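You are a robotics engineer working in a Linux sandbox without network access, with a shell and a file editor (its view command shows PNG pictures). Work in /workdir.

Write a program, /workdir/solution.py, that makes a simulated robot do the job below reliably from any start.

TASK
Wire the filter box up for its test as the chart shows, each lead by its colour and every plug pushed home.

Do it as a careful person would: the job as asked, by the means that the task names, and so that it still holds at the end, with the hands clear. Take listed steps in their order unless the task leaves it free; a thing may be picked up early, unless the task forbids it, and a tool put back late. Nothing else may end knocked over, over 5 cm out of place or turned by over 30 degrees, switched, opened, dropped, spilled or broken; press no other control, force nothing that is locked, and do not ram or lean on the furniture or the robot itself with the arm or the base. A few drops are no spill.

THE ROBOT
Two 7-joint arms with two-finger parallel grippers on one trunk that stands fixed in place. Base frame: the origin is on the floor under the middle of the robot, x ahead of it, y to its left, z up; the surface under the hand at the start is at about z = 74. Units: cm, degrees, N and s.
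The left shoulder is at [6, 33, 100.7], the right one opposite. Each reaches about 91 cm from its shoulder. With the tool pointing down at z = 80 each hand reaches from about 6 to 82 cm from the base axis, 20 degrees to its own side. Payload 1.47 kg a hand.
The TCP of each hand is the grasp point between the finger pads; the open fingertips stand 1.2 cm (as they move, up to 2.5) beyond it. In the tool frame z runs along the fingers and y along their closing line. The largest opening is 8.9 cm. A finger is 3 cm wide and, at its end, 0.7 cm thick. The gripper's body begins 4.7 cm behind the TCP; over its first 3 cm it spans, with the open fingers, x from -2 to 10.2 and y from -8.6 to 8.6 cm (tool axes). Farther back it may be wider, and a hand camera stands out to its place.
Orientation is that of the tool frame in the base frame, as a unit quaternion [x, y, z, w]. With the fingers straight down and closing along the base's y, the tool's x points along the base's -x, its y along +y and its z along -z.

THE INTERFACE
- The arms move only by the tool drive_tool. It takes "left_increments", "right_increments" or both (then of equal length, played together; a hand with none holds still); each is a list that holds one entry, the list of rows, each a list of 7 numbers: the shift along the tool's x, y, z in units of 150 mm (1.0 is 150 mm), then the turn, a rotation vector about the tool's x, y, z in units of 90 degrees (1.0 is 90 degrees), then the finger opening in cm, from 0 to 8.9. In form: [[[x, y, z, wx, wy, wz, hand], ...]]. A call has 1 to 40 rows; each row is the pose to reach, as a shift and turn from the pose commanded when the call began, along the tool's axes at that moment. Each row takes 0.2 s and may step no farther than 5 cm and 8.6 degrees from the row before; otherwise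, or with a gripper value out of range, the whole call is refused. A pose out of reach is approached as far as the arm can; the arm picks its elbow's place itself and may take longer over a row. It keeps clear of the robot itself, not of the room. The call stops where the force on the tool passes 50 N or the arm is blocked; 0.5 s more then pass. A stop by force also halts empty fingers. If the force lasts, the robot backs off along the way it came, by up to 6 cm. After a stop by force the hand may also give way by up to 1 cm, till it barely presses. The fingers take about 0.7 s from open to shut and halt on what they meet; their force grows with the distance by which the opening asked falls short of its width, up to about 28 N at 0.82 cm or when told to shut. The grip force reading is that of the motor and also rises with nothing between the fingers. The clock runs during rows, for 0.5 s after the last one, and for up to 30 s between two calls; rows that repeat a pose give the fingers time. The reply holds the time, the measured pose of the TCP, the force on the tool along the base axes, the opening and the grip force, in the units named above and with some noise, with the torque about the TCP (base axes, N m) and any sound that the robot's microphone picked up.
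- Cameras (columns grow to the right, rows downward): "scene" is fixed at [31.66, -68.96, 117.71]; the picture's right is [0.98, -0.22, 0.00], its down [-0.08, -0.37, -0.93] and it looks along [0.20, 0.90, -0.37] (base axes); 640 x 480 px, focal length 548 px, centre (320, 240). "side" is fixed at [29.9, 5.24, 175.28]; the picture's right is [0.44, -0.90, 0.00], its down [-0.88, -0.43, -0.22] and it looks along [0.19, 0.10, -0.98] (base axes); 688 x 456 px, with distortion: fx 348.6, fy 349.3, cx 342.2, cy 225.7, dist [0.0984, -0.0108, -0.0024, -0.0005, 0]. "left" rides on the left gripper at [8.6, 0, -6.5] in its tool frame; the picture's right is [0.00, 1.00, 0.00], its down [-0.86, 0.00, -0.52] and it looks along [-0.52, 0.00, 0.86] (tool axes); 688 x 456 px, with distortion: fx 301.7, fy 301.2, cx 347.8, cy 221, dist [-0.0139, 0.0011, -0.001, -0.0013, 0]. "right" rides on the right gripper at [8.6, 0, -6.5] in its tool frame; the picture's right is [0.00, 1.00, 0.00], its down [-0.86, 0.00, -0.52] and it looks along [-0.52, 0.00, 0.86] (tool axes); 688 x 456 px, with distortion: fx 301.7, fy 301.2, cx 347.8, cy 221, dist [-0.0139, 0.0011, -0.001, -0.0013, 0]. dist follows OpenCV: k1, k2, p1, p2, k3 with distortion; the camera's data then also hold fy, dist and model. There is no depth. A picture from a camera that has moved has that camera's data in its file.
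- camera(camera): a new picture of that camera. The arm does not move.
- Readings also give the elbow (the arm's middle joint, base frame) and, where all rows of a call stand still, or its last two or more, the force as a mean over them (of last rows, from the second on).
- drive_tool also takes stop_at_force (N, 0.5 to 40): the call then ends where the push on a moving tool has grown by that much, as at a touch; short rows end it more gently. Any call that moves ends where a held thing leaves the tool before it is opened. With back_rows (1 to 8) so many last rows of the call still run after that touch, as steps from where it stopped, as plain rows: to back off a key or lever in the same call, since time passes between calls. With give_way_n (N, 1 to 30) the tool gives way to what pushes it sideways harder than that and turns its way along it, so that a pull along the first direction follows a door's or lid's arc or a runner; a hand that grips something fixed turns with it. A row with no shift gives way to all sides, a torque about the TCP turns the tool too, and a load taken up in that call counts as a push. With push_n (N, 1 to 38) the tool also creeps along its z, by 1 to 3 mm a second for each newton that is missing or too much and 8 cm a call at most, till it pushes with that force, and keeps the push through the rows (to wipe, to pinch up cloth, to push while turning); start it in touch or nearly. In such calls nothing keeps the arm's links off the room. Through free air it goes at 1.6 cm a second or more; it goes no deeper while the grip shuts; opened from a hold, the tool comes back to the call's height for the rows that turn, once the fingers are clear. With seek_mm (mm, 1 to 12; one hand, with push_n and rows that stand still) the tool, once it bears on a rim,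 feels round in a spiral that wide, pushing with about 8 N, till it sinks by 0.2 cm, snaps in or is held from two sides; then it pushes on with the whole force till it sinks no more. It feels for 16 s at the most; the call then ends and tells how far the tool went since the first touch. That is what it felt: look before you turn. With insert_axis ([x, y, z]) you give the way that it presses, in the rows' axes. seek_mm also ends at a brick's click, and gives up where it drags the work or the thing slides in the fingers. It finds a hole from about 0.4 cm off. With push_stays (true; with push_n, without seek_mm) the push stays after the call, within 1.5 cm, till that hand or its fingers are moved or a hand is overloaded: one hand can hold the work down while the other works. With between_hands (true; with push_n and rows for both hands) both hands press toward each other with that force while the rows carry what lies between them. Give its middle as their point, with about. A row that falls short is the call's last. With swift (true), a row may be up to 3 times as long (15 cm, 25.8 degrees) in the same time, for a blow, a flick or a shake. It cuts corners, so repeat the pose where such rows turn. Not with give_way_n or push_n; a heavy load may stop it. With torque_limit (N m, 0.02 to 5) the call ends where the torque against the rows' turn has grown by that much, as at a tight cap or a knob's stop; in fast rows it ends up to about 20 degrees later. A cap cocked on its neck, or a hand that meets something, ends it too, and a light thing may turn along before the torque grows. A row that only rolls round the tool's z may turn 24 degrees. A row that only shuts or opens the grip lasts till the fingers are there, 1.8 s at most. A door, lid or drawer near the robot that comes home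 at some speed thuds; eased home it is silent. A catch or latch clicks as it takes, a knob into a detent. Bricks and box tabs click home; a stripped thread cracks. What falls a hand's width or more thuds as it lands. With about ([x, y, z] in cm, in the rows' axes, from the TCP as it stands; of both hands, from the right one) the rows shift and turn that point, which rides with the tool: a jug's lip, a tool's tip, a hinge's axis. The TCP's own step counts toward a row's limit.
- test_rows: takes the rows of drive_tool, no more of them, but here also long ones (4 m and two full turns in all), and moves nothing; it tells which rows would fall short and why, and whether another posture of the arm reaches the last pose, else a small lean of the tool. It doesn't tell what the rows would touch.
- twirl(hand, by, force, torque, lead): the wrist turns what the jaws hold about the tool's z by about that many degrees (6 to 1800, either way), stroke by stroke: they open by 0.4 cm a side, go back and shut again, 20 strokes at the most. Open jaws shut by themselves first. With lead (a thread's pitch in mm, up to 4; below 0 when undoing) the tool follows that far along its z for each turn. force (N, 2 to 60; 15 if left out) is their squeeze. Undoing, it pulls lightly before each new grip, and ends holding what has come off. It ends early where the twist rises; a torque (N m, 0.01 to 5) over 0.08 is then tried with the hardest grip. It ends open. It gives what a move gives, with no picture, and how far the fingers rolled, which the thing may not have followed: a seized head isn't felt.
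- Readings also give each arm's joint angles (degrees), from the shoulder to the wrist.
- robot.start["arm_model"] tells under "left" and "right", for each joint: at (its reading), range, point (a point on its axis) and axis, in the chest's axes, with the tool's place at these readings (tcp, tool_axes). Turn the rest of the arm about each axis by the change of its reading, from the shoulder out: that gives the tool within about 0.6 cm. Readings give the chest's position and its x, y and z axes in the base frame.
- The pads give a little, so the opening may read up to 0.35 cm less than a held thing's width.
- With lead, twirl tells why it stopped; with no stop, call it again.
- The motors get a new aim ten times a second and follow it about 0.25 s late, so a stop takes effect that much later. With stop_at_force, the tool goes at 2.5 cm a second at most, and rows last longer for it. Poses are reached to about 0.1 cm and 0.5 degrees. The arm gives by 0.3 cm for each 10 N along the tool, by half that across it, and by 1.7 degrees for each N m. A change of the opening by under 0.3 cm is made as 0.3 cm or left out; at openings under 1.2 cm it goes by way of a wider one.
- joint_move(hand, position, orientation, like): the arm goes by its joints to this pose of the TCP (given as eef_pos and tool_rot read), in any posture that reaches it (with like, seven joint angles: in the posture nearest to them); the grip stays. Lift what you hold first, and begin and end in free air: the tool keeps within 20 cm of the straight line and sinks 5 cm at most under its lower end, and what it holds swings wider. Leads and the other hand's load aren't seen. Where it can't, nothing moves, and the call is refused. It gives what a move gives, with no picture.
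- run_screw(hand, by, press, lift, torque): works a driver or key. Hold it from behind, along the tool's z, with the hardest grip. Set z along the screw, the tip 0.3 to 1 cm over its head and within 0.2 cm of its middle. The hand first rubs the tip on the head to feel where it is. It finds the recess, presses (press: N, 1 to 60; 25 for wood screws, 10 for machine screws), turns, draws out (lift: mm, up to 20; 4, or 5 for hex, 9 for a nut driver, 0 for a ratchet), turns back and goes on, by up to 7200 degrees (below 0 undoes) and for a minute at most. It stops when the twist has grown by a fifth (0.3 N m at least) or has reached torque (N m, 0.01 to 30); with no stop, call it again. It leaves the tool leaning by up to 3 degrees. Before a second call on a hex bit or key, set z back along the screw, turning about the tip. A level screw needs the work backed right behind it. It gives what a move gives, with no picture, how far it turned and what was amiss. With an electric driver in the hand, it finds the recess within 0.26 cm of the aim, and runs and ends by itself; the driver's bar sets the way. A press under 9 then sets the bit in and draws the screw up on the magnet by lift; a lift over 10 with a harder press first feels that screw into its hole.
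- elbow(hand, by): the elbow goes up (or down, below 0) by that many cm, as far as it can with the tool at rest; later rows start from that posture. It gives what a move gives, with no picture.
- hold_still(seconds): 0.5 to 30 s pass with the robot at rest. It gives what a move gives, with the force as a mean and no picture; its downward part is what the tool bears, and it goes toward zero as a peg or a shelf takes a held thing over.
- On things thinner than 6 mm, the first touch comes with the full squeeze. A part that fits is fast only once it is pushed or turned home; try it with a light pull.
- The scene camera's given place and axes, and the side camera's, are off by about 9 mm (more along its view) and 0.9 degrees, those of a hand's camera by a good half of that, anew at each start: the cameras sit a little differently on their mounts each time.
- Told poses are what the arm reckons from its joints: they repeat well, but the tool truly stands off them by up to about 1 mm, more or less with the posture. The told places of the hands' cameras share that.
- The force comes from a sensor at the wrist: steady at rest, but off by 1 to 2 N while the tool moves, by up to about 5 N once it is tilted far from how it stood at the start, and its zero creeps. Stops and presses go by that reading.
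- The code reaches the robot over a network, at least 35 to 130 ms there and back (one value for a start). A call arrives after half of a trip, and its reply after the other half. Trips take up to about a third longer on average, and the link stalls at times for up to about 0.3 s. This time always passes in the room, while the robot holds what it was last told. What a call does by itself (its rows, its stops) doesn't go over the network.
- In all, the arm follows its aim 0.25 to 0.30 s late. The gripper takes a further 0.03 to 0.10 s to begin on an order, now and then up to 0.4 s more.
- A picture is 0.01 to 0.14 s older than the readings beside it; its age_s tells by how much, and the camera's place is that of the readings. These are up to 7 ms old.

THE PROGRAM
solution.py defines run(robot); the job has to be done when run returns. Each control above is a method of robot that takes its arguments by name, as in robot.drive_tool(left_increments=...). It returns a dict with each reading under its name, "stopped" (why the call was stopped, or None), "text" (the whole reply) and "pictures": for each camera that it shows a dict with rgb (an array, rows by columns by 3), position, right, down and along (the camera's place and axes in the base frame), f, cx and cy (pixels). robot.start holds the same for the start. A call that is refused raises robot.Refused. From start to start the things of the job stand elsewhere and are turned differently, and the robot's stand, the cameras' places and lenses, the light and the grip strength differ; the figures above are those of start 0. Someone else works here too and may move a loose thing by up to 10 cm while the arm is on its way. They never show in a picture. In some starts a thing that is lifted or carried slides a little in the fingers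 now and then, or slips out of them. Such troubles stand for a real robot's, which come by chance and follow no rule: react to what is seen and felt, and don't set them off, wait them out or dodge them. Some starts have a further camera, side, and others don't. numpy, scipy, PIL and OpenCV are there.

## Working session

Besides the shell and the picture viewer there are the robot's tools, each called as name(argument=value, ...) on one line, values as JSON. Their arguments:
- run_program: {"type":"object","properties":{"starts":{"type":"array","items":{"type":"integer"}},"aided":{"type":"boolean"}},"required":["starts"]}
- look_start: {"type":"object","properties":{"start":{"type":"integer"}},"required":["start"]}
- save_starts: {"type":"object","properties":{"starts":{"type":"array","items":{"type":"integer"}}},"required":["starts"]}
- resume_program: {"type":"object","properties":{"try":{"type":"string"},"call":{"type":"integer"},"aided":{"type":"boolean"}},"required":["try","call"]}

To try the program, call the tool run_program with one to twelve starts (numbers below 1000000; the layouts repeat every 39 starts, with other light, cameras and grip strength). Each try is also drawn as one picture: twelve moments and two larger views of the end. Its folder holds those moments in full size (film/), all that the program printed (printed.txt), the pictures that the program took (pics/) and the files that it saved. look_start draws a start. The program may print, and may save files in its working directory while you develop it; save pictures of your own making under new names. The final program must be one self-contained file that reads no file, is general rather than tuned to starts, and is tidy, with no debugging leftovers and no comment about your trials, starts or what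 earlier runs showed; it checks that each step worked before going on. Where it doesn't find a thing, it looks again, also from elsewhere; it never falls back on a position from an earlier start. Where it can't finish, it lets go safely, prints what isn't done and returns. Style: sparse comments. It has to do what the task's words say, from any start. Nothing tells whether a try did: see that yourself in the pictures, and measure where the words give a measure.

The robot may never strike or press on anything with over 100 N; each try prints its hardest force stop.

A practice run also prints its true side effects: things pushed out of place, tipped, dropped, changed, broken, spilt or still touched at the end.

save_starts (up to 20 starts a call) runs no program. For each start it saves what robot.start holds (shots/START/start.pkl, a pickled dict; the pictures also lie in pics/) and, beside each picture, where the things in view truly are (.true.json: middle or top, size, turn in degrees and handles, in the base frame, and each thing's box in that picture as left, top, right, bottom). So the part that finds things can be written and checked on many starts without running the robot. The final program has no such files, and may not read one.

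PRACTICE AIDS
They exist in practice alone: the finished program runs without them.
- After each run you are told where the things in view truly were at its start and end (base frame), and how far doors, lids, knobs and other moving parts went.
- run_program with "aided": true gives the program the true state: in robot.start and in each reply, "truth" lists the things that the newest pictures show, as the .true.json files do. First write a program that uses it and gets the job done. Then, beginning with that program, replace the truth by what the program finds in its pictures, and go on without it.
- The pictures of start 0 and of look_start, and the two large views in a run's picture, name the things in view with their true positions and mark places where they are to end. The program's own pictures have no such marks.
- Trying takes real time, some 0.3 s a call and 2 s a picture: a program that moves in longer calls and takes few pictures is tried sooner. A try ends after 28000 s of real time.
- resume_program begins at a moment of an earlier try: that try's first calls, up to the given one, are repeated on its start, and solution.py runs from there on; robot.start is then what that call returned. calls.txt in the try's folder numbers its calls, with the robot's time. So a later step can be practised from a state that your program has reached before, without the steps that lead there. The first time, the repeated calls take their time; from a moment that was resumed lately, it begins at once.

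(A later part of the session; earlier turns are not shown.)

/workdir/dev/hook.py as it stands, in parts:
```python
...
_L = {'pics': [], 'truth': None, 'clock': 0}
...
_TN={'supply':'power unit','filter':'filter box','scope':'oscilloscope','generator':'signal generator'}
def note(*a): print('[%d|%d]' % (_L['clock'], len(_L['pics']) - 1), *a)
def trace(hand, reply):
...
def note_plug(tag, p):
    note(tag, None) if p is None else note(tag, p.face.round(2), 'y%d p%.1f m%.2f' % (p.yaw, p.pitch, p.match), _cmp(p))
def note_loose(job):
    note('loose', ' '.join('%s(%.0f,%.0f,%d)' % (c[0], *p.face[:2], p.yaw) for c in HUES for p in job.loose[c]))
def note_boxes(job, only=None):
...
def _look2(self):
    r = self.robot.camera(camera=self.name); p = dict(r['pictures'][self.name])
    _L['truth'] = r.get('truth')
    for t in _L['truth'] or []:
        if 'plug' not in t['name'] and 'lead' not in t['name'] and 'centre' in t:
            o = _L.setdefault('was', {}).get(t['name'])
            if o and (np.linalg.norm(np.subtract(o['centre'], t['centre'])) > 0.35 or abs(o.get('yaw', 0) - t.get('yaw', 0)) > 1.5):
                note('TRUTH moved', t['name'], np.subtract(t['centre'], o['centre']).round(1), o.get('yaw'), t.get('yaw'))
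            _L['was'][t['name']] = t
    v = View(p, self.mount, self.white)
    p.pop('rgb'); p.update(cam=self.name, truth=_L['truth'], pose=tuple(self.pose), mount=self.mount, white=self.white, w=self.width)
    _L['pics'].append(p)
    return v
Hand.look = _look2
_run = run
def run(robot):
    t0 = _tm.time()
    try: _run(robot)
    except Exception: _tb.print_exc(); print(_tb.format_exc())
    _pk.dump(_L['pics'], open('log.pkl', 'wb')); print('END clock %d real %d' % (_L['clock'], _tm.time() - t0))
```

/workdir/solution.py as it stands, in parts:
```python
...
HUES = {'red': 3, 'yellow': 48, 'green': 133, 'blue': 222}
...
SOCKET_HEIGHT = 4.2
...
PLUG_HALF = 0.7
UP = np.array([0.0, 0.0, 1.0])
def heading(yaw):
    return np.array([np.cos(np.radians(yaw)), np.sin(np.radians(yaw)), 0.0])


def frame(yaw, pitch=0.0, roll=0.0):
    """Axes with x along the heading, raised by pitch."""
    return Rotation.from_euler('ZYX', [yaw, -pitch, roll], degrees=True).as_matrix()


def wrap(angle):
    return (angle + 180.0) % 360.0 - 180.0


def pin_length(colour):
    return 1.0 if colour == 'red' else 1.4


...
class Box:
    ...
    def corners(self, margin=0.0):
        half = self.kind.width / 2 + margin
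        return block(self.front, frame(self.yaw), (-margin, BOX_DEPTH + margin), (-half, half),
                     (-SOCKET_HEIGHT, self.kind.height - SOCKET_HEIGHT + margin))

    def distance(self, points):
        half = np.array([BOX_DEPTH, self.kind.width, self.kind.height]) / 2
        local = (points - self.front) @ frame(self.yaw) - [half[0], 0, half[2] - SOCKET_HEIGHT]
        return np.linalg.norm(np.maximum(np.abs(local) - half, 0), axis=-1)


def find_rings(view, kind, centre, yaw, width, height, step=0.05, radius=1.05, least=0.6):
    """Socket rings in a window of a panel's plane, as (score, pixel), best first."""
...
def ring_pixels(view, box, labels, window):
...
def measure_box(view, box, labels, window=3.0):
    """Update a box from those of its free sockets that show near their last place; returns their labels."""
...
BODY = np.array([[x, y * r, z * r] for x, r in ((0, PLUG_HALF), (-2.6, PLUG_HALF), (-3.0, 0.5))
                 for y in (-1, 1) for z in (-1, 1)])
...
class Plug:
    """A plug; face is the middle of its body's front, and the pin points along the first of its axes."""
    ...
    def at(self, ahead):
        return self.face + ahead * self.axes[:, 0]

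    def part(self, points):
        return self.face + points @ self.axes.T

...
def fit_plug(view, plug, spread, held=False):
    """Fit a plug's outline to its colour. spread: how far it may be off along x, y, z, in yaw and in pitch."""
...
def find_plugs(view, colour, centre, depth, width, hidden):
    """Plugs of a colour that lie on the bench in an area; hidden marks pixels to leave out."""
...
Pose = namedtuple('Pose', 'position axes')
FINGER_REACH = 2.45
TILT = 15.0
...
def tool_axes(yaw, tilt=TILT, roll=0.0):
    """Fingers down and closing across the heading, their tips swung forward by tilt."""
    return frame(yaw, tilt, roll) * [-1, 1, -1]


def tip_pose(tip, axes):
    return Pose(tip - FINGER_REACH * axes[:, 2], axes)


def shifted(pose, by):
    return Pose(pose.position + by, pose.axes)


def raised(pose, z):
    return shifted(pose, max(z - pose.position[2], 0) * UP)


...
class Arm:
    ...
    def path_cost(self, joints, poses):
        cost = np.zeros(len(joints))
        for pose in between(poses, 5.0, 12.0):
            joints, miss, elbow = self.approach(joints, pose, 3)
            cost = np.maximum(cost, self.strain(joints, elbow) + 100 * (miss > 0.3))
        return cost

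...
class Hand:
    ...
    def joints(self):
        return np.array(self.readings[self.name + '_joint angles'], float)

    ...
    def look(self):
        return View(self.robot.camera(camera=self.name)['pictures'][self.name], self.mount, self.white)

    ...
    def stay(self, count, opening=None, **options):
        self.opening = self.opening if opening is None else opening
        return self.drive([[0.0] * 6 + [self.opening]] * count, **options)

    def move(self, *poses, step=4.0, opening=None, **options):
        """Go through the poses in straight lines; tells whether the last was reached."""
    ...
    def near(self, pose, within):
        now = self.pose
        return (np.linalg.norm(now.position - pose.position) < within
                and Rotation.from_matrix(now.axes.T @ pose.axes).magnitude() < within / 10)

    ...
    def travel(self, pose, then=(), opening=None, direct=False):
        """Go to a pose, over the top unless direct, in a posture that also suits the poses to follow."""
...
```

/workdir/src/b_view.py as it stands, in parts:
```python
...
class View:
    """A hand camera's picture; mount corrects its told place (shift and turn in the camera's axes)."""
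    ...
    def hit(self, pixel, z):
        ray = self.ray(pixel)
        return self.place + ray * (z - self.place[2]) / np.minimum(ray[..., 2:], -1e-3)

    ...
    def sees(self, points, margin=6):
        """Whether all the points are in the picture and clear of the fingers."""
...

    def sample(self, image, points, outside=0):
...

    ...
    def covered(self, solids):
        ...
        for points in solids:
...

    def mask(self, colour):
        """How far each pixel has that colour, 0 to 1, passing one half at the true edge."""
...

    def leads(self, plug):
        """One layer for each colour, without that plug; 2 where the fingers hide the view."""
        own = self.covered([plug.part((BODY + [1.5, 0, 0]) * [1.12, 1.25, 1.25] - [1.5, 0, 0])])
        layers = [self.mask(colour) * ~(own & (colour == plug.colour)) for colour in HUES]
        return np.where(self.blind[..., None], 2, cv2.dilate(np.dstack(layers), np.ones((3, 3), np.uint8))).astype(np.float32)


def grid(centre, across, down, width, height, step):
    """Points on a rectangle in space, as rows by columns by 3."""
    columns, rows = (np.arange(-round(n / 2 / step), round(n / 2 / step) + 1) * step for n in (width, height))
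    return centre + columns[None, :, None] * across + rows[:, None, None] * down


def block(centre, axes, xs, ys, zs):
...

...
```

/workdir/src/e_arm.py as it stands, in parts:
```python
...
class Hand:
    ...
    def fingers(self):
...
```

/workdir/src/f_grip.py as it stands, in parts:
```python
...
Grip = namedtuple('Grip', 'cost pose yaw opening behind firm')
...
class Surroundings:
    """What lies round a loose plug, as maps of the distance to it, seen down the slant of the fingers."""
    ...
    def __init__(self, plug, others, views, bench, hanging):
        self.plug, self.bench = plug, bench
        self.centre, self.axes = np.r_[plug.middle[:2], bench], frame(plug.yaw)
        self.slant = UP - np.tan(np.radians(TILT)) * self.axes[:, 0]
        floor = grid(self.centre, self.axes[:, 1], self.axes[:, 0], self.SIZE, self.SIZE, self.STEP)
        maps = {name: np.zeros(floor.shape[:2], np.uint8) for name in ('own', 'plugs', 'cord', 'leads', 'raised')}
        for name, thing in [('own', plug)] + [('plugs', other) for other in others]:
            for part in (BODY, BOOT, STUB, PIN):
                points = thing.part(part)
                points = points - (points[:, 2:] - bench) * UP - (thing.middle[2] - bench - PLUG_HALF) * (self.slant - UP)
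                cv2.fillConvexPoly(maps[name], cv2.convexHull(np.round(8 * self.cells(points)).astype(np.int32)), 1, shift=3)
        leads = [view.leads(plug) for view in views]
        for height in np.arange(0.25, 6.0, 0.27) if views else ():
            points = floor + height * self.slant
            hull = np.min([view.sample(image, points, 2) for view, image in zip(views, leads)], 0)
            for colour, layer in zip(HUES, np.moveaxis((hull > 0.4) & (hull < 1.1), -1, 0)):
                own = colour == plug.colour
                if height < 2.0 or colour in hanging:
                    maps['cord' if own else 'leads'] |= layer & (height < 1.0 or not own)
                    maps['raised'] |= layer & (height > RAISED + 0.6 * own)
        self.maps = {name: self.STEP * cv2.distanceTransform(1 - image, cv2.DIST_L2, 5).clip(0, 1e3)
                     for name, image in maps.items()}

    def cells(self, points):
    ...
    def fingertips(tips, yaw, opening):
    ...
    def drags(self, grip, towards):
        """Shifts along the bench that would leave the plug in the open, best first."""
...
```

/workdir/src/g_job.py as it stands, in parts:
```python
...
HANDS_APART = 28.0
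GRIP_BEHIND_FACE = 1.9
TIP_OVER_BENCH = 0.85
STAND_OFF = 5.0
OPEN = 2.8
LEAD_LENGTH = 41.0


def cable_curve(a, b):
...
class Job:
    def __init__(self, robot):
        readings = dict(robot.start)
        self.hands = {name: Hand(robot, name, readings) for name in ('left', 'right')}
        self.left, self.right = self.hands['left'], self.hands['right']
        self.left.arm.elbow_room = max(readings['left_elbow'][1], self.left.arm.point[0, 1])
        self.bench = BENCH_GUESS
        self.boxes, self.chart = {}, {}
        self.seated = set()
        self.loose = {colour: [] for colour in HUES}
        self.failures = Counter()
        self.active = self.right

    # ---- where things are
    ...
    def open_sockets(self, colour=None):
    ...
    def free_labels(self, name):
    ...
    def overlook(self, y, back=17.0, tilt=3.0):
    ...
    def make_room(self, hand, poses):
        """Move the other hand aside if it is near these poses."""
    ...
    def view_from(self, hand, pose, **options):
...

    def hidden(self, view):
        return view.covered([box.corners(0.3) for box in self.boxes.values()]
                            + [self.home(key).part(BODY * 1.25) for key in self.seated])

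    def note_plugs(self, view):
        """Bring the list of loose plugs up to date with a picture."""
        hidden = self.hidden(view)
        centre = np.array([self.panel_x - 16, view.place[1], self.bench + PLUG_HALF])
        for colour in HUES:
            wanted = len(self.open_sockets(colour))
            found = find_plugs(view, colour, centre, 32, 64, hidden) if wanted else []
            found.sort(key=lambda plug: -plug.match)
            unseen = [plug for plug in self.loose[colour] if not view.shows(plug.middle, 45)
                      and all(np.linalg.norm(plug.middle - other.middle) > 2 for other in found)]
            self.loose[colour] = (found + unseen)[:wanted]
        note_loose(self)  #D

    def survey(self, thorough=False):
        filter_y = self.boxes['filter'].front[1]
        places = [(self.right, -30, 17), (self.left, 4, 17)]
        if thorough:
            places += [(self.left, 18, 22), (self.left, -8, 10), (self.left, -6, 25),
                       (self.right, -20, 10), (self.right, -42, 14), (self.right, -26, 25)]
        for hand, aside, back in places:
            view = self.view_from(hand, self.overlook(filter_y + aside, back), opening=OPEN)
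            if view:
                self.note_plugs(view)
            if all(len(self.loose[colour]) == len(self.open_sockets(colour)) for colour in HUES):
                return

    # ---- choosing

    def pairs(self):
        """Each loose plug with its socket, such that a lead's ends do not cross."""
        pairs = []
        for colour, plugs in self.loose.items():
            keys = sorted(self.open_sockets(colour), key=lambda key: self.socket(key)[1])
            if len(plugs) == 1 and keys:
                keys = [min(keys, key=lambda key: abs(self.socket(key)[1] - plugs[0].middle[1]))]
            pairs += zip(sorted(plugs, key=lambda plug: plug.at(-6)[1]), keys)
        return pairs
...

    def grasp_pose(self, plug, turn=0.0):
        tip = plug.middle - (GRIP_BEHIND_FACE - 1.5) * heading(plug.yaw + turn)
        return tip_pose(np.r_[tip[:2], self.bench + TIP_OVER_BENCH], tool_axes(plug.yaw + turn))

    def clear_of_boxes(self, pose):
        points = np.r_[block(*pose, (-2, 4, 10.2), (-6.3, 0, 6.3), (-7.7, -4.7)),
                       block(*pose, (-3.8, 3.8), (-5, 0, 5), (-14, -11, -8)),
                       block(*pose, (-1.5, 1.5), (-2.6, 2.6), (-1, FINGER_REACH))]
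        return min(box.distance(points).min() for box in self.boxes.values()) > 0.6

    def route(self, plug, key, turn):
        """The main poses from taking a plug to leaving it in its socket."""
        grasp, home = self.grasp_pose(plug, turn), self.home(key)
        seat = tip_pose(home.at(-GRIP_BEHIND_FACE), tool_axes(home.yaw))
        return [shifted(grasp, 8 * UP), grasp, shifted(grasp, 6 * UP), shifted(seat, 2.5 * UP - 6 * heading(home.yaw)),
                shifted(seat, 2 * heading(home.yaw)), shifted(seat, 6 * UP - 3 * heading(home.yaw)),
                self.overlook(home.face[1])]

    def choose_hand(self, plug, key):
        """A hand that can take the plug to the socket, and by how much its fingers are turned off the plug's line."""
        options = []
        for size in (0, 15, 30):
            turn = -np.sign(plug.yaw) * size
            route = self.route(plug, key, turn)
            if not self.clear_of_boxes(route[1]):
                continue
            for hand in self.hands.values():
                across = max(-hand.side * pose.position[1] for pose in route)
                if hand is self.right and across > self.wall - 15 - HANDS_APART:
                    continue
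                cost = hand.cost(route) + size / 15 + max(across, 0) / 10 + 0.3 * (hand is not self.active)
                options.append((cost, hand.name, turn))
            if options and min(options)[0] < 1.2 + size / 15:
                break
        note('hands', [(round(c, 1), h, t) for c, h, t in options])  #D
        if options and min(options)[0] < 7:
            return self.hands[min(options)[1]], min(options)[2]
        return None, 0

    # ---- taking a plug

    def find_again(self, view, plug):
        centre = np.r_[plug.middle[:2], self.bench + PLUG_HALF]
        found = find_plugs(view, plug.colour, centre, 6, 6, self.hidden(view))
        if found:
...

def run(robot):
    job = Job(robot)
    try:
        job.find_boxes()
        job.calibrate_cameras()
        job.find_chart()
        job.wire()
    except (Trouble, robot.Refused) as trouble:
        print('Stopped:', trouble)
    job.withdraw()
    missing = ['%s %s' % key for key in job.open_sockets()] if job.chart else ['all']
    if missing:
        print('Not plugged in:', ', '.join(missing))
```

View /workdir/tmp/m.png

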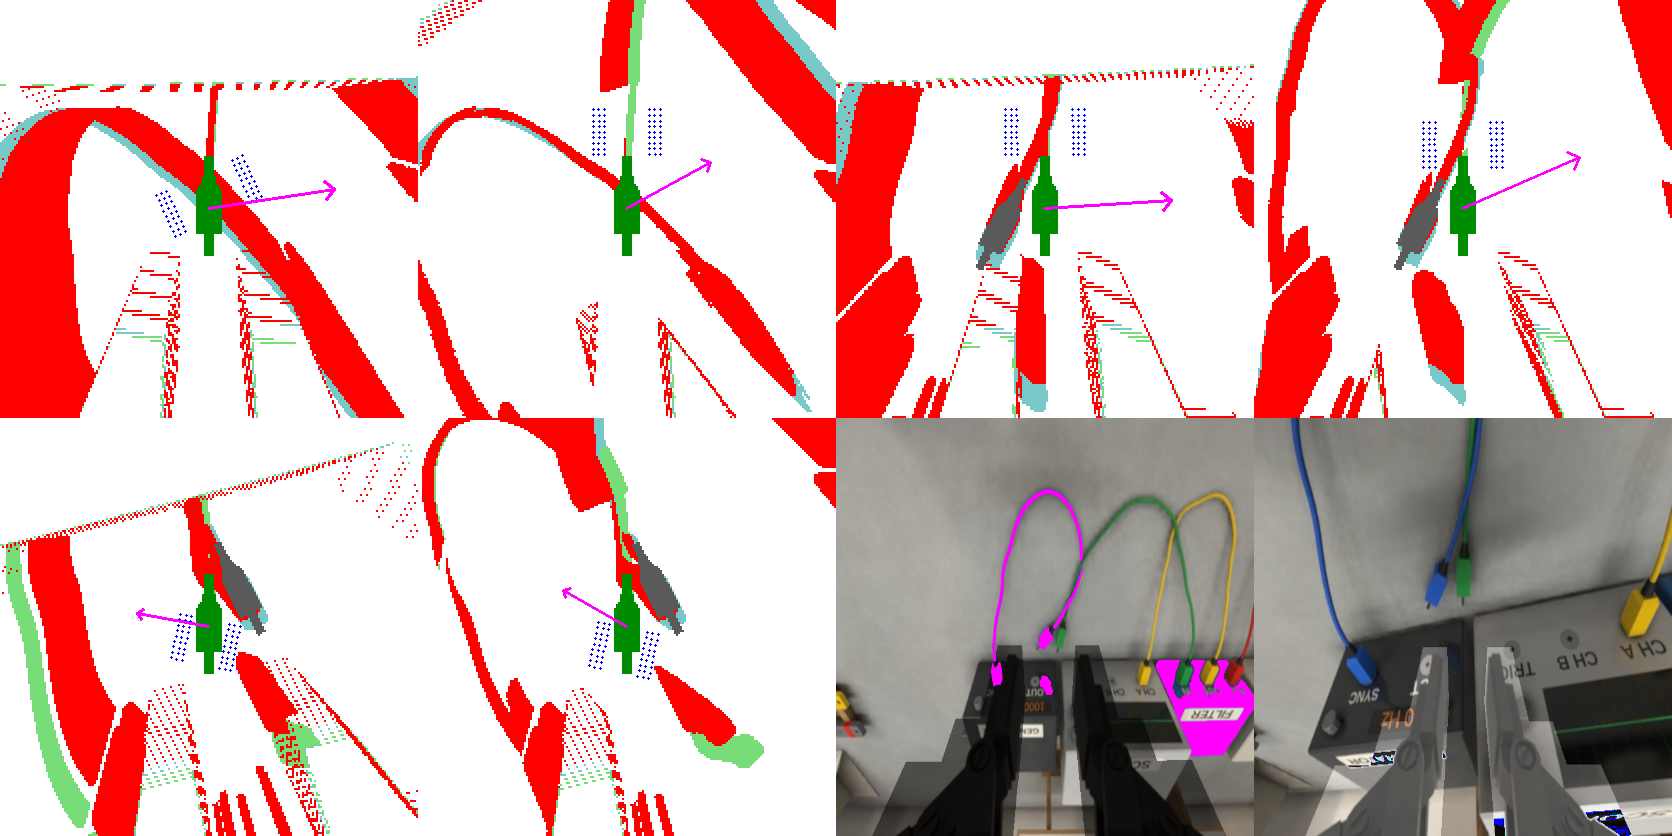

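```bash
cd /workdir && python - <<'EOF'
s = open('src/b_view.py').read()
a = s.index('    def leads(self, plug):'); b = s.index('def grid(')
s = s[:a] + '''    def leads(self, plugs):
        """One layer for each colour, without those plugs; not a number where the fingers hide the view."""
        grown = (BODY + [1.5, 0, 0]) * [1.12, 1.25, 1.25] - [1.5, 0, 0]
        layers = [self.mask(colour) * ~self.covered([plug.part(grown) for plug in plugs if plug.colour == colour])
                  for colour in HUES]
        layers = cv2.dilate(np.dstack(layers), np.ones((3, 3), np.uint8))
        return np.where(self.blind[..., None], np.nan, layers).astype(np.float32)


''' + s[b:]
open('src/b_view.py','w').write(s)
s = open('src/f_grip.py').read()
s = s.replace("leads = [view.leads(plug) for view in views]", "leads = [view.leads([plug] + [other for other in others if other.middle[2] < bench + 2]) for view in views]")
s = s.replace("hull = np.min([view.sample(image, points, 2) for view, image in zip(views, leads)], 0)", "hull = np.fmin.reduce([view.sample(image, points, np.nan) for view, image in zip(views, leads)])")
s = s.replace("np.moveaxis((hull > 0.4) & (hull < 1.1), -1, 0)", "np.moveaxis(hull > 0.4, -1, 0)")
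open('src/f_grip.py','w').write(s)

s = open('src/g_job.py').read()
head = s[:s.index('    def hidden(self, view):')]
ranked = s[s.index('    # ---- choosing'):s.index('    def grasp_pose(')]
head = head.replace('GRIP_BEHIND_FACE = 1.9\nTIP_OVER_BENCH = 0.85\n', '').replace('OPEN = 2.8\n', '')
head = head.replace("        self.seated = set()\n", "        self.seated, self.unsure = set(), set()\n")
head = head.replace("        self.failures = Counter()\n", "        self.failures = Counter()\n        self.missed, self.awkward = [], set()\n")
s = head + '''    def hidden(self, view):
        return view.covered([box.corners(0.3) for box in self.boxes.values()]
                            + [self.home(key).part(BODY * 1.25) for key in self.seated])

    def note_plugs(self, view, centre, depth, width, least=0.75):
        """Bring the list of loose plugs up to date with an area of a picture."""
        hidden = self.hidden(view)
        centre = np.r_[centre[:2], self.bench + PLUG_HALF]
        for colour in HUES:
            wanted = len(self.open_sockets(colour))
            found = find_plugs(view, colour, centre, depth, width, hidden, least) if wanted else []
            found = [plug for plug in found if self.on_bench(plug.middle)]
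            found.sort(key=lambda plug: -plug.match)
            for plug in self.loose[colour]:
                if any(np.linalg.norm(plug.middle - other.middle) < 2 for other in found):
                    continue
                within = np.all(np.abs(plug.middle - centre)[:2] < [depth / 2, width / 2])
                if within and view.sees(plug.part(BODY), 20):
                    plug = fit_plug(view, plug, (0.5, 0.5, 0, 8, 0))
                if plug.match > 0.55:
                    found.append(plug)
            self.loose[colour] = found[:wanted]
        note_loose(self)  #D

    def on_bench(self, point):
        return (min(box.distance(point) for box in self.boxes.values()) > 0.5
                and self.boxes['generator'].front[1] - 30 < point[1] < self.wall)

    def note_sockets(self, view):
        """Check in a picture which plugs stand in their sockets."""
        for key in self.chart:
            box, home = self.boxes[key[0]], self.home(key)
            if abs(home.face[1] - view.place[1]) > 24 or not view.sees(home.part(BODY * 1.2)):
                continue
            if key[1] in ring_pixels(view, box, [key[1]], 1.2):
                if key in self.seated:
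                    note('GONE', key)  #D
                self.seated.discard(key)
                self.unsure.discard(key)
                continue
            seen = fit_plug(view, home, (0.8, 0.3, 0.1, 0, 0))
            gap, aside, _ = (home.face - seen.face) @ home.axes
            note_socket(key, key in self.seated, seen.match, gap, aside)  #D
            if seen.match > 0.65 and abs(aside) < 0.8 and gap < 2 and (key not in self.seated or gap > 0.7):
                self.unsure.add(key)

    def take_stock(self, hand, pose, least=0.75):
        view = self.view_from(hand, pose, opening=max(OPEN, hand.opening))
        if view:
            self.note_sockets(view)
            self.note_plugs(view, np.array([self.panel_x - 16, view.place[1]]), 32, 64, least)

    def survey(self, thorough=False):
        filter_y = self.boxes['filter'].front[1]
        places = [(self.right, -30, 17), (self.left, 4, 17)]
        if thorough:
            places += [(self.left, 18, 22), (self.left, -8, 10), (self.left, -6, 25),
                       (self.right, -20, 10), (self.right, -42, 14), (self.right, -26, 25)]
        for k, (hand, aside, back) in enumerate(places):
            self.take_stock(hand, self.overlook(filter_y + aside, back), 0.75 if k < 2 else 0.62)
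            if k and (self.unsure or all(len(self.loose[colour]) == len(self.open_sockets(colour)) for colour in HUES)):
                return

''' + ranked + '''    def clear_of_boxes(self, pose):
        points = np.r_[block(*pose, (-2, 4, 10.2), (-6.3, 0, 6.3), (-7.7, -4.7)),
                       block(*pose, (-3.8, 3.8), (-5, 0, 5), (-14, -11, -8)),
                       block(*pose, (-1.5, 1.5), (-2.6, 2.6), (-1, FINGER_REACH))]
        return min(box.distance(points).min() for box in self.boxes.values()) > 0.6

    def seat_pose(self, key, gap=0.0):
        home = self.home(key)
        return tip_pose(home.at(-GRIP_BEHIND_FACE - gap), tool_axes(home.yaw))

    def route(self, grip, key=None):
        """The main poses for taking a plug and, given a socket, for leaving it there."""
        poses = [shifted(grip.pose, 8 * UP), grip.pose, shifted(grip.pose, 6 * UP)]
        if key:
            poses += [shifted(self.seat_pose(key, STAND_OFF), 2.5 * UP), self.seat_pose(key, -2),
                      shifted(self.seat_pose(key, 3), 6 * UP), self.overlook(self.socket(key)[1])]
        return poses

    def choose_hand(self, route):
        options = []
        for hand in self.hands.values():
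            across = max(-hand.side * pose.position[1] for pose in route)
            if hand is self.left or across < self.wall - 15 - HANDS_APART:
                options.append((hand.cost(route) + max(across, 0) / 10 + 0.3 * (hand is not self.active), hand.name))
        note('hands', [(round(c, 1), h) for c, h in options])  #D
        return self.hands[min(options)[1]] if min(options)[0] < 7 else None

    def surroundings(self, plug, views):
        others = [other for plugs in self.loose.values() for other in plugs if other is not plug]
        return Surroundings(plug, others + [self.home(key) for key in self.seated], views, self.bench,
                            {self.chart[key] for key in self.seated})

    def best_grips(self, around):
        """For each heading of the fingers, the best grip that keeps clear of the boxes."""
        best = {}
        for grip in around.grips(self.missed)[:1500]:
            if grip.yaw not in best and self.clear_of_boxes(grip.pose):
                best[grip.yaw] = grip
        return list(best.values())

    # ---- taking a plug

    def inspect(self, hand, plug, route):
        """Look at a plug from just above; returns its surroundings, or None if it is not there."""
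        self.make_room(hand, route)
        if not hand.travel(route[0], route[1:], opening=OPEN):
            return None
        views = [hand.look()]
        self.note_plugs(views[0], plug.middle, 14, 14)
        seen = min(self.loose[plug.colour], key=lambda other: np.linalg.norm(other.middle - plug.middle), default=None)
        note_plug('hover', seen)  #D
        if seen is None or np.linalg.norm(seen.middle - plug.middle) > 2 or abs(wrap(seen.yaw - plug.yaw)) > 20:
            return None
        around = self.surroundings(seen, views)
        if not any(grip.firm and grip.cost < 0.5 for grip in self.best_grips(around)):
            hover = hand.pose
            for aside in (-8, 8):
                place = np.array([min(seen.middle[0] + 3, self.panel_x - 3), seen.middle[1] + aside, self.bench + 19])
                pose = Pose(place, tool_axes(np.clip(seen.yaw, -15, 15), 0))
                if hand.arm.path_cost(hand.joints[None], [hand.pose, pose])[0] < 6:
                    hand.move(raised(hand.pose, place[2]), pose)
                    views.append(hand.look())
            hand.travel(hover, route[1:])
            around = self.surroundings(seen, views)
        return around

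    def close_on(self, hand, grip):
        """Lower the fingers to a grip and shut them; tells whether they hold something."""
        start = shifted(grip.pose, -6 * grip.pose.axes[:, 2])
        hand.move(start, opening=grip.opening)
        hand.move(grip.pose, step=0.45, stop_at_force=6)
        note('down', (hand.pose.position - grip.pose.position).round(2), hand.force)  #D
        if hand.near(grip.pose, 0.3):
            hand.stay(3, opening=0.0)
            if hand.width > 0.12:
                return True
            hand.stay(2, opening=grip.opening)
        hand.move(start, step=1.5)
        return False

    def sight_grip(self, hand, plug, grip):
        """Where the gripped plug is in the tool's frame, or None if the grip is not one to plug in with."""
        tip = grip.pose.position + FINGER_REACH * grip.pose.axes[:, 2]
        face = np.r_[(tip + grip.behind * heading(grip.yaw))[:2], self.bench + PLUG_HALF]
        seen = fit_plug(hand.look(), Plug(plug.colour, face, frame(grip.yaw)), (0, 0.3, 0.3, 0, 5), held=True)
        note_plug('shut w%.2f %s' % (hand.width, self.in_tool(hand, seen).face.round(2)), seen)  #D
        if abs(hand.width - 2 * PLUG_HALF) > 0.2 or seen.match < 0.45:
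            return None
        held = self.in_tool(hand, seen)
        if seen.match > 0.75:
            # A gripped plug is midway between the fingers, which shows the camera's remaining error.
            hand.mount = hand.mount - [0.7 * held.face[1], 0, 0, 0, 0, 0]
        return held

    def drag(self, hand, around, grip, key, turn):
        """Slide the gripped plug along the bench to an open place, and let go."""
        for cost, shift in around.drags(grip, self.socket(key) - 11 * heading(0)):
            moved = Plug(around.plug.colour, around.plug.face + shift, frame(around.plug.yaw + turn))
            pose = Pose(hand.pose.position + shift + 0.2 * UP, frame(turn) @ hand.pose.axes)
            room = min(box.distance(np.array([moved.face, moved.at(-4)])).min() for box in self.boxes.values())
            if room > 4.5 and moved.middle[0] > self.panel_x - 25 and self.clear_of_boxes(pose):
                done = hand.move(shifted(hand.pose, 0.2 * UP), pose, step=0.5, stop_at_force=7)
                note('drag', shift.round(1), round(cost, 1), turn, done, hand.force)  #D
                break
        self.let_go(hand, max(grip.opening, hand.width + 0.8))

    @staticmethod
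    def in_tool(hand, plug):
        position, axes = hand.pose
        return Plug(plug.colour, (plug.face - position) @ axes, axes.T @ plug.axes, plug.match)

    @staticmethod
    def in_room(hand, held):
        position, axes = hand.pose
        return Plug(held.colour, position + axes @ held.face, axes @ held.axes, held.match)

    def check_hold(self, hand, held, view):
        """The plug's place in the fingers as the picture shows it."""
        seen = fit_plug(view, self.in_room(hand, held), (0, 0.3, 0.4, 0, 6), held=True)
        note_plug('held %s' % (self.in_tool(hand, seen).face - held.face).round(2), seen)  #D
        return self.in_tool(hand, seen) if seen.match > 0.4 else held

    # ---- plugging in

    def holding_pose(self, held, face, yaw):
        """The tool's pose that puts the held plug's face there, pointing level along yaw."""
        natural = np.degrees(np.arctan2(held.axes[2, 0], -held.axes[0, 0]))
        axes = tool_axes(yaw, np.clip(natural, TILT - 3, TILT + 10))
        tip = held.at(pin_length(held.colour))
        return Pose(face + pin_length(held.colour) * heading(yaw) - axes @ tip, axes)

    def carry(self, hand, pose):
        """Take the held plug to a pose, over the seated ones; gives up where its lead pulls or something is met."""
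        level = self.bench + SOCKET_HEIGHT + 5
        done = hand.move(raised(hand.pose, level), raised(pose, level), pose, step=1.5, stop_at_force=7)
        note('carry', done, hand.force, hand.width)  #D
        return done and hand.width > PLUG_HALF

    def sight_socket(self, view, key):
        """Correct a box's place by its socket's hole, seen between the fingers."""
        box, socket = self.boxes[key[0]], self.socket(key)
        holes = find_rings(view, box.kind, socket, box.yaw, 1.3, 1.2, step=0.04, radius=0.48, least=0.75)
        if not holes:
            note('no hole')  #D
            return False
        ahead, aside, _ = (view.hit(holes[0][1], socket[2]) - socket) @ frame(box.yaw)
        note('hole %.2f %.2f score %.2f' % (ahead, aside, holes[0][0]))  #D
        box.front += aside * heading(box.yaw + 90) + (ahead - np.clip(ahead, -0.15, 0.15)) * heading(box.yaw)
        return True

    def insert(self, hand, held, key):
        """Carry the held plug to its socket and push it home; tells whether it snapped in."""
        box, label = self.boxes[key[0]], key[1]

        def before(gap, up=0.0):
            return self.holding_pose(held, box.socket(label) - gap * heading(box.yaw) + up * UP, box.yaw)

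        for attempt in range(4):
            if not hand.near(before(STAND_OFF), 0.6) and not self.carry(hand, before(STAND_OFF)):
                if hand.width > PLUG_HALF:
                    self.awkward.add(key)
                return False
            view = hand.look()
            held = self.check_hold(hand, held, view)
            if self.sight_socket(view, key):
                if self.push(hand, before(0), heading(box.yaw), pin_length(held.colour), attempt):
                    box.front += (self.in_room(hand, held).face - box.socket(label)) * [1, 1, 0]
                    return True
                hand.move(shifted(hand.pose, -3.0 * heading(box.yaw)), step=0.5)
                hand.move(before(STAND_OFF))
            elif self.carry(hand, before(STAND_OFF, 9)):
                seen = measure_box(hand.look(), box, self.free_labels(box.name), 6.0)
                note('high look', seen)  #D
                note_boxes(self, box.name)  #D
            if hand.width < PLUG_HALF:
                break
        return False

    def push(self, hand, seat, ahead, pin, attempt):
        def depth():
            return (hand.pose.position - seat.position) @ ahead + pin

        def off():  #D
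            return ((hand.pose.position - seat.position) @ np.array([ahead, np.cross(UP, ahead), UP]).T).round(2)  #D

        hand.move(shifted(seat, -(pin + 0.6) * ahead), step=0.5, stop_at_force=8)
        hand.heard, rest = '', hand.force
        free = hand.move(shifted(seat, -(pin - 0.45) * ahead), step=0.12, stop_at_force=5)
        note('mouth', free, round(depth(), 2), off(), (hand.force - rest).round(1))  #D
        if hand.width > PLUG_HALF and (attempt or not free and depth() < 0.3):
            hand.stay(3, push_n=18, seek_mm=6, insert_axis=(ahead @ hand.pose.axes).tolist())
            note('seek', round(depth(), 2), off(), (hand.force - rest).round(1), hand.heard)  #D
        if hand.width > PLUG_HALF and 'snap' not in hand.heard:
            hand.move(shifted(hand.pose, (pin - depth() + 3.5) * ahead), step=0.15, stop_at_force=24)
            note('push', round(depth(), 2), off(), (hand.force - rest).round(1), hand.heard)  #D
        return 'snap' in hand.heard

    def put_back(self, hand, pose):
        self.carry(hand, shifted(pose, 2.5 * UP))
        hand.move(shifted(hand.pose, (pose.position - hand.pose.position)[2] * UP), step=0.45, stop_at_force=5)
        note('put back', (hand.pose.position - pose.position).round(2))  #D

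    @staticmethod
    def let_go(hand, opening=OPEN):
        hand.stay(2, opening=min(opening, 8.9))
        hand.move(shifted(hand.pose, -6.5 * hand.pose.axes[:, 2]), step=2.0)

    def press_home(self, key):
        """Grip a plug that stands in its socket and push it the rest of the way."""
        seat = self.seat_pose(key, 0.7)
        grip = Grip(0, seat, self.boxes[key[0]].yaw, OPEN, GRIP_BEHIND_FACE, True)
        route = self.route(grip)
        hand = self.active = self.choose_hand(route) or self.active
        self.make_room(hand, route)
        self.seated.discard(key)
        if not hand.travel(route[0], route[1:], opening=OPEN):
            return
        home = self.home(key)
        seen = fit_plug(hand.look(), home, (0.8, 0.3, 0.1, 0, 0))
        gap = (home.face - seen.face) @ home.axes[:, 0]
        note_plug('press gap %.2f' % gap, seen)  #D
        grip = grip._replace(pose=shifted(self.seat_pose(key, 0.3), (seen.face - home.face) * [1, 1, 0]))
        if seen.match > 0.5 and self.close_on(hand, grip):
            hand.heard, start = '', hand.pose
            if abs(hand.width - 2 * PLUG_HALF) < 0.2:
                hand.move(shifted(start, (gap + 3) * home.axes[:, 0]), step=0.15, stop_at_force=24)
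                note('pressed', (hand.pose.position - start.position).round(2), hand.heard)  #D
                if 'snap' in hand.heard or gap < 0.35:
                    self.seated.add(key)
            self.let_go(hand)

    def connect(self, plug, key):
        """One try at a plug: into its socket or, if it lies badly, out into the open."""
        grips = self.best_grips(self.surroundings(plug, []))
        choices = ((self.choose_hand(self.route(grip, goal)), grip, goal) for goal in (key, None) for grip in grips[:4])
        hand, grip, goal = next((choice for choice in choices if choice[0]), (None, None, None))
        if hand is None:
            return False
        self.active = hand
        note('==', key, plug.colour, plug.face.round(1), round(plug.yaw), hand.name, goal)  #D
        around = self.inspect(hand, plug, self.route(grip, goal))
        if around is None:
            return False
        for grip in self.best_grips(around):
            if hand.arm.path_cost(hand.joints[None], [hand.pose, *self.route(grip)])[0] < 6:
                break
        else:
            return False
        note_grip(around, grip)  #D
        if not self.close_on(hand, grip):
            self.missed.append(grip)
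            return False
        taken = hand.pose
        held = self.sight_grip(hand, around.plug, grip) if grip.firm and goal and key not in self.awkward else None
        if held is None:
            self.awkward.discard(key)
            self.missed.append(grip)
            self.drag(hand, around, grip, key, 0 if goal else -np.clip(grip.yaw, -35, 35))
            return False
        if self.insert(hand, held, key):
            self.seated.add(key)
            self.loose[plug.colour].remove(around.plug)
        elif hand.width > PLUG_HALF:
            self.put_back(hand, taken)
        self.let_go(hand)
        return key in self.seated

    def wire(self):
        self.survey()
        for _ in range(ROUNDS):
            if self.unsure:
                self.press_home(self.unsure.pop())
            elif self.pairs():
                plug, key = self.ranked()[0]
                if not self.connect(plug, key):
                    self.failures[key] += 1
                    note('NOT YET', key)  #D
            else:
                self.survey(thorough=bool(self.open_sockets()))
                if not self.unsure and not self.open_sockets():
                    return
                continue
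            self.take_stock(self.active, self.overlook(self.active.pose.position[1]))

    def withdraw(self):
        for hand in self.hands.values():
            hand.move(raised(hand.pose, hand.high), opening=max(hand.opening, OPEN))


''' + s[s.index('def run(robot):'):]
s = s.replace("LEAD_LENGTH = 41.0\n", "LEAD_LENGTH = 41.0\nROUNDS = 20\n")
open('src/g_job.py','w').write(s)

h = open('dev/hook.py').read()
h = h.replace("def note(*a): print('[%d|%d]' % (_L['clock'], len(_L['pics']) - 1), *a)", """_out = []
def note(*a):
    _out.append(' '.join(str(x) for x in ('[%d|%d]' % (_L['clock'], len(_L['pics']) - 1), *a)))
    with open('notes.txt', 'a') as f: f.write(_out[-1] + '\\n')
def note_socket(key, seated, match, gap, aside): note('sock', key, seated, 'm%.2f gap %.2f aside %.2f' % (match, gap, aside))
def note_grip(S, g):
    note('grip c%.1f turn %d open %.1f behind %.1f firm %s' % (g.cost, g.yaw - S.plug.yaw, g.opening, g.behind, g.firm))
    if g.cost > 0.3:
        im = np.full(S.maps['own'].shape + (3,), 255, np.uint8)
        for n, c in (('leads', (200, 200, 120)), ('cord', (120, 220, 120)), ('raised', (0, 0, 255)), ('plugs', (90, 90, 90)), ('own', (0, 140, 0))):
            im[S.maps[n] < 0.01] = c
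        im = cv2.resize(im, (456, 456), interpolation=0); k = 456 / len(S.maps['own'])
        tip = g.pose.position + FINGER_REACH * g.pose.axes[:, 2]
        for c in S.cells(S.fingertips(tip[None], g.yaw, g.opening)[0]): cv2.circle(im, tuple(int(k * (v + 0.5)) for v in c), 1, (255, 0, 0), -1)
        cv2.imwrite('map%d.png' % (len(_L['pics']) - 1), im)""")
h = h.replace("v = View(p, self.mount, self.white)", "v = View(p, self.mount, self.white, self.fingers())")
h = h.replace("""        if 'plug' not in t['name'] and""", """        if 'lead' in t['name'] and 'centre' in t:
            o = _L.setdefault('was', {}).get(t['name'])
            if o and np.linalg.norm(np.subtract(o['centre'], t['centre'])) > 2.0 and t['name'].split()[0] != _L.get('colour'):
                note('TRUTH lead', t['name'], np.subtract(t['centre'], o['centre']).round(1))
            _L['was'][t['name']] = t
        if 'plug' not in t['name'] and""")
h = h.replace("_run = run\n", """_connect = Job.connect
def _connect2(self, plug, key):
    _L['colour'] = plug.colour
    return _connect(self, plug, key)
Job.connect = _connect2
_run = run
""")
h = h.replace("except Exception: _tb.print_exc(); print(_tb.format_exc())", "except Exception: note(_tb.format_exc()); print(_tb.format_exc()[-600:])")
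h = h.replace("print('END clock %d real %d' % (_L['clock'], _tm.time() - t0))", "print('END real %d' % (_tm.time() - t0), {w: sum(w in l for l in _out) for w in ('==', 'drag ', 'left the tool', 'TRUTH moved', 'pop', 'press gap', 'no hole', 'put back') if any(w in l for l in _out)})")
open('dev/hook.py','w').write(h)
EOF
cat > dev/build.sh <<'EOF'
cd /workdir
if [ "$1" = final ]; then cat src/*.py | grep -v '#D$' | cat -s > /dev/null; python dev/final.py; else cat src/*.py dev/hook.py $1 > solution.py; fi
python -m py_compile solution.py && echo built
EOF
bash dev/build.sh; python -m pyflakes solution.py 2>/dev/null | head
```

```text
built
```

run_program(starts=[2,3,5,6,7,8], aided=true)

```text
start 2: the program ran to its end; ended at 690 s after 357 calls; force stops 0; side effects: none; picture: runs/014_start2/film.png
truly, at the start (base frame, cm): red lead middle [34.4, 35.1, 74.3]; red plug middle [43.1, 44.3, 74.7], turned -60.0 degrees; red plug middle [46.6, 38.0, 74.7], turned -60.0 degrees; yellow lead middle [26.6, 23.7, 74.3]; yellow plug middle [39.0, 25.2, 74.7], turned -95.0 degrees; yellow plug middle [38.8, 20.5, 74.7], turned -96.0 degrees; green lead middle [31.7, -2.5, 74.4]; green plug middle [42.6, 4.5, 74.7], turned -73.0 degrees; green plug middle [44.6, -2.3, 74.7], turned -75.0 degrees; blue lead middle [33.4, -10.0, 74.4]; blue plug middle [45.8, -9.0, 74.7], turned -100.0 degrees; blue plug middle [45.4, -15.4, 74.7], turned -101.0 degrees; oscilloscope middle [57.6, 6.0, 80.7], turned -90.0 degrees; signal generator middle [57.5, -12.5, 78.7], turned -90.0 degrees; power unit middle [58.0, 36.5, 78.2], turned -90.0 degrees; filter box middle [58.0, 24.0, 77.7], turned -90.0 degrees
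truly, at the end (base frame, cm): red lead middle [38.7, 32.3, 76.1]; red plug middle [50.6, 36.5, 78.2], turned -90.0 degrees; red plug middle [50.7, 28.9, 78.2], turned -90.0 degrees; yellow lead middle [38.9, 17.8, 76.0]; yellow plug middle [50.9, 24.1, 78.2], turned -90.0 degrees; yellow plug middle [50.9, 11.6, 78.2], turned -90.0 degrees; green lead middle [36.9, 9.1, 75.4]; green plug middle [50.8, 19.3, 78.2], turned -90.0 degrees; green plug middle [44.9, -3.8, 74.7], turned -101.0 degrees; blue lead middle [37.1, -9.3, 75.3]; blue plug middle [46.2, -5.9, 74.8], turned -117.0 degrees; blue plug middle [50.9, -15.5, 78.2], turned -90.0 degrees; power unit middle [58.0, 36.5, 78.2], turned -90.0 degrees; filter box middle [58.1, 24.1, 77.7], turned -90.0 degrees; oscilloscope middle [57.6, 6.0, 80.7], turned -90.0 degrees; signal generator middle [57.6, -12.5, 78.7], turned -90.0 degrees
Not plugged in: generator OUT, scope TRIG
END real 668 {'==': 20, 'drag ': 14}

start 3: the program ran to its end; ended at 346 s after 195 calls; force stops 0; side effects: none; picture: runs/014_start3/film.png
truly, at the start (base frame, cm): red lead middle [32.2, 21.9, 74.3]; red plug middle [44.4, 18.5, 74.7], turned -122.0 degrees; red plug middle [40.6, 12.4, 74.7], turned -122.0 degrees; yellow lead middle [33.7, -6.3, 74.3]; yellow plug middle [45.0, -0.3, 74.7], turned -77.0 degrees; yellow plug middle [46.6, -7.3, 74.7], turned -77.0 degrees; green lead middle [31.2, -16.5, 74.3]; green plug middle [44.1, -14.9, 74.7], turned -99.0 degrees; green plug middle [42.7, -22.0, 74.7], turned -101.0 degrees; blue lead middle [30.4, -30.0, 74.3]; blue plug middle [43.1, -27.5, 74.7], turned -95.0 degrees; blue plug middle [42.4, -34.7, 74.7], turned -95.0 degrees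; filter box middle [58.0, 4.0, 77.7], turned -90.0 degrees; power unit middle [57.2, 18.5, 78.2], turned -79.0 degrees; oscilloscope middle [57.5, -14.0, 80.7], turned -90.0 degrees; signal generator middle [56.7, -33.5, 78.7], turned -91.0 degrees
truly, at the end (base frame, cm): red lead middle [38.5, 11.5, 76.1]; red plug middle [49.9, 17.1, 78.2], turned -79.0 degrees; red plug middle [50.7, 8.8, 78.2], turned -90.0 degrees; yellow lead middle [38.9, -2.4, 75.9]; yellow plug middle [50.9, 4.0, 78.2], turned -90.0 degrees; yellow plug middle [50.8, -8.4, 78.2], turned -90.0 degrees; green lead middle [40.7, -14.9, 76.1]; green plug middle [50.9, -0.8, 78.2], turned -90.0 degrees; green plug middle [50.1, -29.4, 78.2], turned -91.0 degrees; blue lead middle [38.7, -27.7, 76.0]; blue plug middle [50.9, -19.6, 78.2], turned -90.0 degrees; blue plug middle [50.1, -36.4, 78.2], turned -91.0 degrees; signal generator middle [56.8, -33.5, 78.7], turned -90.0 degrees; filter box middle [58.1, 4.0, 77.7], turned -90.0 degrees; oscilloscope middle [57.6, -14.0, 80.7], turned -90.0 degrees; power unit middle [57.2, 18.5, 78.2], turned -79.0 degrees
END real 377 {'==': 9, 'drag ': 1}

start 5: the program ran to its end; ended at 343 s after 199 calls; force stops 0; side effects: none; picture: runs/014_start5/film.png
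truly, at the start (base frame, cm): red lead middle [40.4, 12.9, 74.3]; red plug middle [51.2, 19.5, 74.7], turned -75.0 degrees; red plug middle [53.0, 12.6, 74.7], turned -75.0 degrees; yellow lead middle [41.9, -11.1, 74.4]; yellow plug middle [50.5, -2.0, 74.7], turned -64.0 degrees; yellow plug middle [54.9, -8.0, 74.7], turned -62.0 degrees; green lead middle [34.4, -13.0, 74.3]; green plug middle [46.9, -10.7, 74.7], turned -95.0 degrees; green plug middle [46.6, -17.7, 74.7], turned -94.0 degrees; blue lead middle [37.0, -26.1, 74.3]; blue plug middle [49.7, -24.1, 74.7], turned -97.0 degrees; blue plug middle [48.9, -31.2, 74.7], turned -97.0 degrees; power unit middle [67.6, 17.1, 78.2], turned -90.0 degrees; filter box middle [68.0, 4.0, 77.7], turned -90.0 degrees; signal generator middle [67.5, -32.5, 78.7], turned -90.0 degrees; oscilloscope middle [67.5, -14.0, 80.7], turned -90.0 degrees
truly, at the end (base frame, cm): red lead middle [48.5, 12.5, 76.2]; red plug middle [60.1, 17.2, 78.3], turned -90.0 degrees; red plug middle [60.7, 8.8, 78.2], turned -90.0 degrees; yellow lead middle [48.9, -2.4, 76.0]; yellow plug middle [60.9, 4.0, 78.2], turned -90.0 degrees; yellow plug middle [60.8, -8.4, 78.2], turned -90.0 degrees; green lead middle [50.7, -14.7, 76.5]; green plug middle [60.9, -0.8, 78.2], turned -90.0 degrees; green plug middle [60.9, -28.5, 78.2], turned -90.0 degrees; blue lead middle [49.1, -27.5, 76.0]; blue plug middle [60.9, -19.6, 78.2], turned -90.0 degrees; blue plug middle [60.9, -35.5, 78.2], turned -90.0 degrees; signal generator middle [67.6, -32.5, 78.7], turned -90.0 degrees; filter box middle [68.1, 4.0, 77.7], turned -90.0 degrees; power unit middle [67.6, 17.1, 78.2], turned -91.0 degrees; oscilloscope middle [67.6, -14.0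, 80.7], turned -90.0 degrees
END real 396 {'==': 9}

start 6: the program ran to its end; ended at 343 s after 187 calls; force stops 0; side effects: none; picture: runs/014_start6/film.png
truly, at the start (base frame, cm): red lead middle [33.6, 24.2, 74.3]; red plug middle [45.3, 29.1, 74.7], turned -84.0 degrees; red plug middle [46.0, 21.9, 74.7], turned -84.0 degrees; yellow lead middle [34.8, 4.9, 74.3]; yellow plug middle [47.2, 8.7, 74.7], turned -90.0 degrees; yellow plug middle [47.2, 1.5, 74.7], turned -90.0 degrees; green lead middle [36.5, -9.1, 74.3]; green plug middle [47.9, -3.2, 74.7], turned -79.0 degrees; green plug middle [49.4, -10.2, 74.7], turned -79.0 degrees; blue lead middle [27.7, -22.1, 74.2]; blue plug middle [40.1, -18.5, 74.7], turned -90.0 degrees; blue plug middle [40.1, -25.7, 74.7], turned -90.0 degrees; oscilloscope middle [62.5, -4.0, 80.7], turned -90.0 degrees; signal generator middle [62.5, -22.5, 78.7], turned -90.0 degrees; filter box middle [63.0, 14.0, 77.7], turned -90.0 degrees; power unit middle [63.0, 26.5, 78.2], turned -90.0 degrees
truly, at the end (base frame, cm): red lead middle [43.7, 22.3, 76.2]; red plug middle [55.6, 26.5, 78.3], turned -90.0 degrees; red plug middle [55.7, 18.8, 78.2], turned -90.0 degrees; yellow lead middle [43.9, 7.6, 75.9]; yellow plug middle [55.9, 14.0, 78.2], turned -90.0 degrees; yellow plug middle [55.9, 1.6, 78.2], turned -90.0 degrees; green lead middle [45.8, -4.6, 76.1]; green plug middle [55.9, 9.2, 78.2], turned -90.0 degrees; green plug middle [55.9, -18.5, 78.2], turned -90.0 degrees; blue lead middle [44.0, -17.6, 76.1]; blue plug middle [55.8, -9.6, 78.2], turned -90.0 degrees; blue plug middle [55.9, -25.5, 78.2], turned -90.0 degrees; signal generator middle [62.6, -22.5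, 78.7], turned -90.0 degrees; filter box middle [63.1, 14.0, 77.7], turned -90.0 degrees; oscilloscope middle [62.6, -4.0, 80.7], turned -90.0 degrees; power unit middle [63.0, 26.5, 78.2], turned -90.0 degrees
END real 367 {'==': 8}

start 7: the program ran to its end; ended at 397 s after 228 calls; force stops 0; side effects: none; picture: runs/014_start7/film.png
truly, at the start (base frame, cm): red lead middle [35.3, 20.3, 74.3]; red plug middle [48.0, 20.0, 74.7], turned -108.0 degrees; red plug middle [45.8, 13.1, 74.7], turned -108.0 degrees; yellow lead middle [34.9, 6.8, 74.3]; yellow plug middle [47.5, 4.2, 74.7], turned -118.0 degrees; yellow plug middle [44.1, -2.2, 74.7], turned -118.0 degrees; green lead middle [33.7, -14.0, 74.4]; green plug middle [44.9, -8.0, 74.7], turned -78.0 degrees; green plug middle [46.6, -14.9, 74.7], turned -78.0 degrees; blue lead middle [30.7, -18.4, 74.4]; blue plug middle [43.6, -22.0, 74.7], turned -119.0 degrees; blue plug middle [39.0, -27.5, 74.7], turned -119.0 degrees; filter box middle [63.0, 9.0, 77.7], turned -90.0 degrees; power unit middle [63.0, 21.5, 78.2], turned -90.0 degrees; oscilloscope middle [62.5, -9.0, 80.7], turned -90.0 degrees; signal generator middle [62.5, -27.5, 78.7], turned -90.0 degrees
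truly, at the end (base frame, cm): red lead middle [43.7, 17.3, 76.2]; red plug middle [55.6, 21.5, 78.3], turned -90.0 degrees; red plug middle [55.7, 13.8, 78.2], turned -90.0 degrees; yellow lead middle [43.8, 2.6, 76.0]; yellow plug middle [55.9, 9.0, 78.2], turned -90.0 degrees; yellow plug middle [55.8, -3.4, 78.2], turned -90.0 degrees; green lead middle [47.4, -8.7, 77.2]; green plug middle [55.9, 4.2, 78.2], turned -90.0 degrees; green plug middle [55.8, -23.4, 78.2], turned -91.0 degrees; blue lead middle [44.7, -20.3, 76.2]; blue plug middle [55.8, -14.6, 78.2], turned -90.0 degrees; blue plug middle [55.8, -30.4, 78.2], turned -91.0 degrees; signal generator middle [62.6, -27.5, 78.7], turned -90.0 degrees; filter box middle [63.1, 9.0, 77.7], turned -90.0 degrees; oscilloscope middle [62.6, -9.0, 80.7], turned -90.0 degrees; power unit middle [63.0, 21.5, 78.2], turned -90.0 degrees
END real 431 {'==': 11, 'drag ': 3}

start 8: the program ran to its end; ended at 410 s after 231 calls; force stops 0; side effects: none; picture: runs/014_start8/film.png
truly, at the start (base frame, cm): red lead middle [33.8, 11.8, 74.4]; red plug middle [46.1, 16.9, 74.7], turned -80.0 degrees; red plug middle [45.4, 10.3, 74.7], turned -76.0 degrees; yellow lead middle [38.5, 2.3, 74.4]; yellow plug middle [51.3, 0.6, 74.7], turned -114.0 degrees; yellow plug middle [48.4, -6.0, 74.7], turned -115.0 degrees; green lead middle [37.8, -19.3, 74.3]; green plug middle [50.7, -18.5, 74.7], turned -103.0 degrees; green plug middle [49.1, -25.5, 74.7], turned -103.0 degrees; blue lead middle [32.5, -38.5, 74.3]; blue plug middle [44.0, -32.6, 74.7], turned -79.0 degrees; blue plug middle [45.4, -39.7, 74.7], turned -79.0 degrees; power unit middle [62.0, 17.4, 78.2], turned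 -87.0 degrees; filter box middle [63.0, 4.0, 77.7], turned -90.0 degrees; oscilloscope middle [62.5, -14.0, 80.7], turned -90.0 degrees; signal generator middle [62.5, -32.5, 78.7], turned -90.0 degrees
truly, at the end (base frame, cm): red lead middle [43.8, 9.9, 76.2]; red plug middle [54.6, 17.0, 78.3], turned -87.0 degrees; red plug middle [55.7, 8.8, 78.2], turned -90.0 degrees; yellow lead middle [44.1, -1.3, 76.0]; yellow plug middle [55.9, 4.0, 78.2], turned -90.0 degrees; yellow plug middle [55.9, -8.4, 78.2], turned -90.0 degrees; green lead middle [45.8, -14.7, 76.1]; green plug middle [55.9, -0.8, 78.2], turned -90.0 degrees; green plug middle [55.9, -28.5, 78.2], turned -90.0 degrees; blue lead middle [44.1, -27.6, 76.1]; blue plug middle [55.9, -19.6, 78.2], turned -90.0 degrees; blue plug middle [55.9, -35.5, 78.2], turned -90.0 degrees; signal generator middle [62.6, -32.5, 78.7], turned -90.0 degrees; filter box middle [63.1, 4.0, 77.7], turned -90.0 degrees; power unit middle [62.0, 17.4, 78.2], turned -87.0 degrees; oscilloscope middle [62.6, -14.0, 80.7], turned -90.0 degrees
END real 428 {'==': 11, 'drag ': 3}
```

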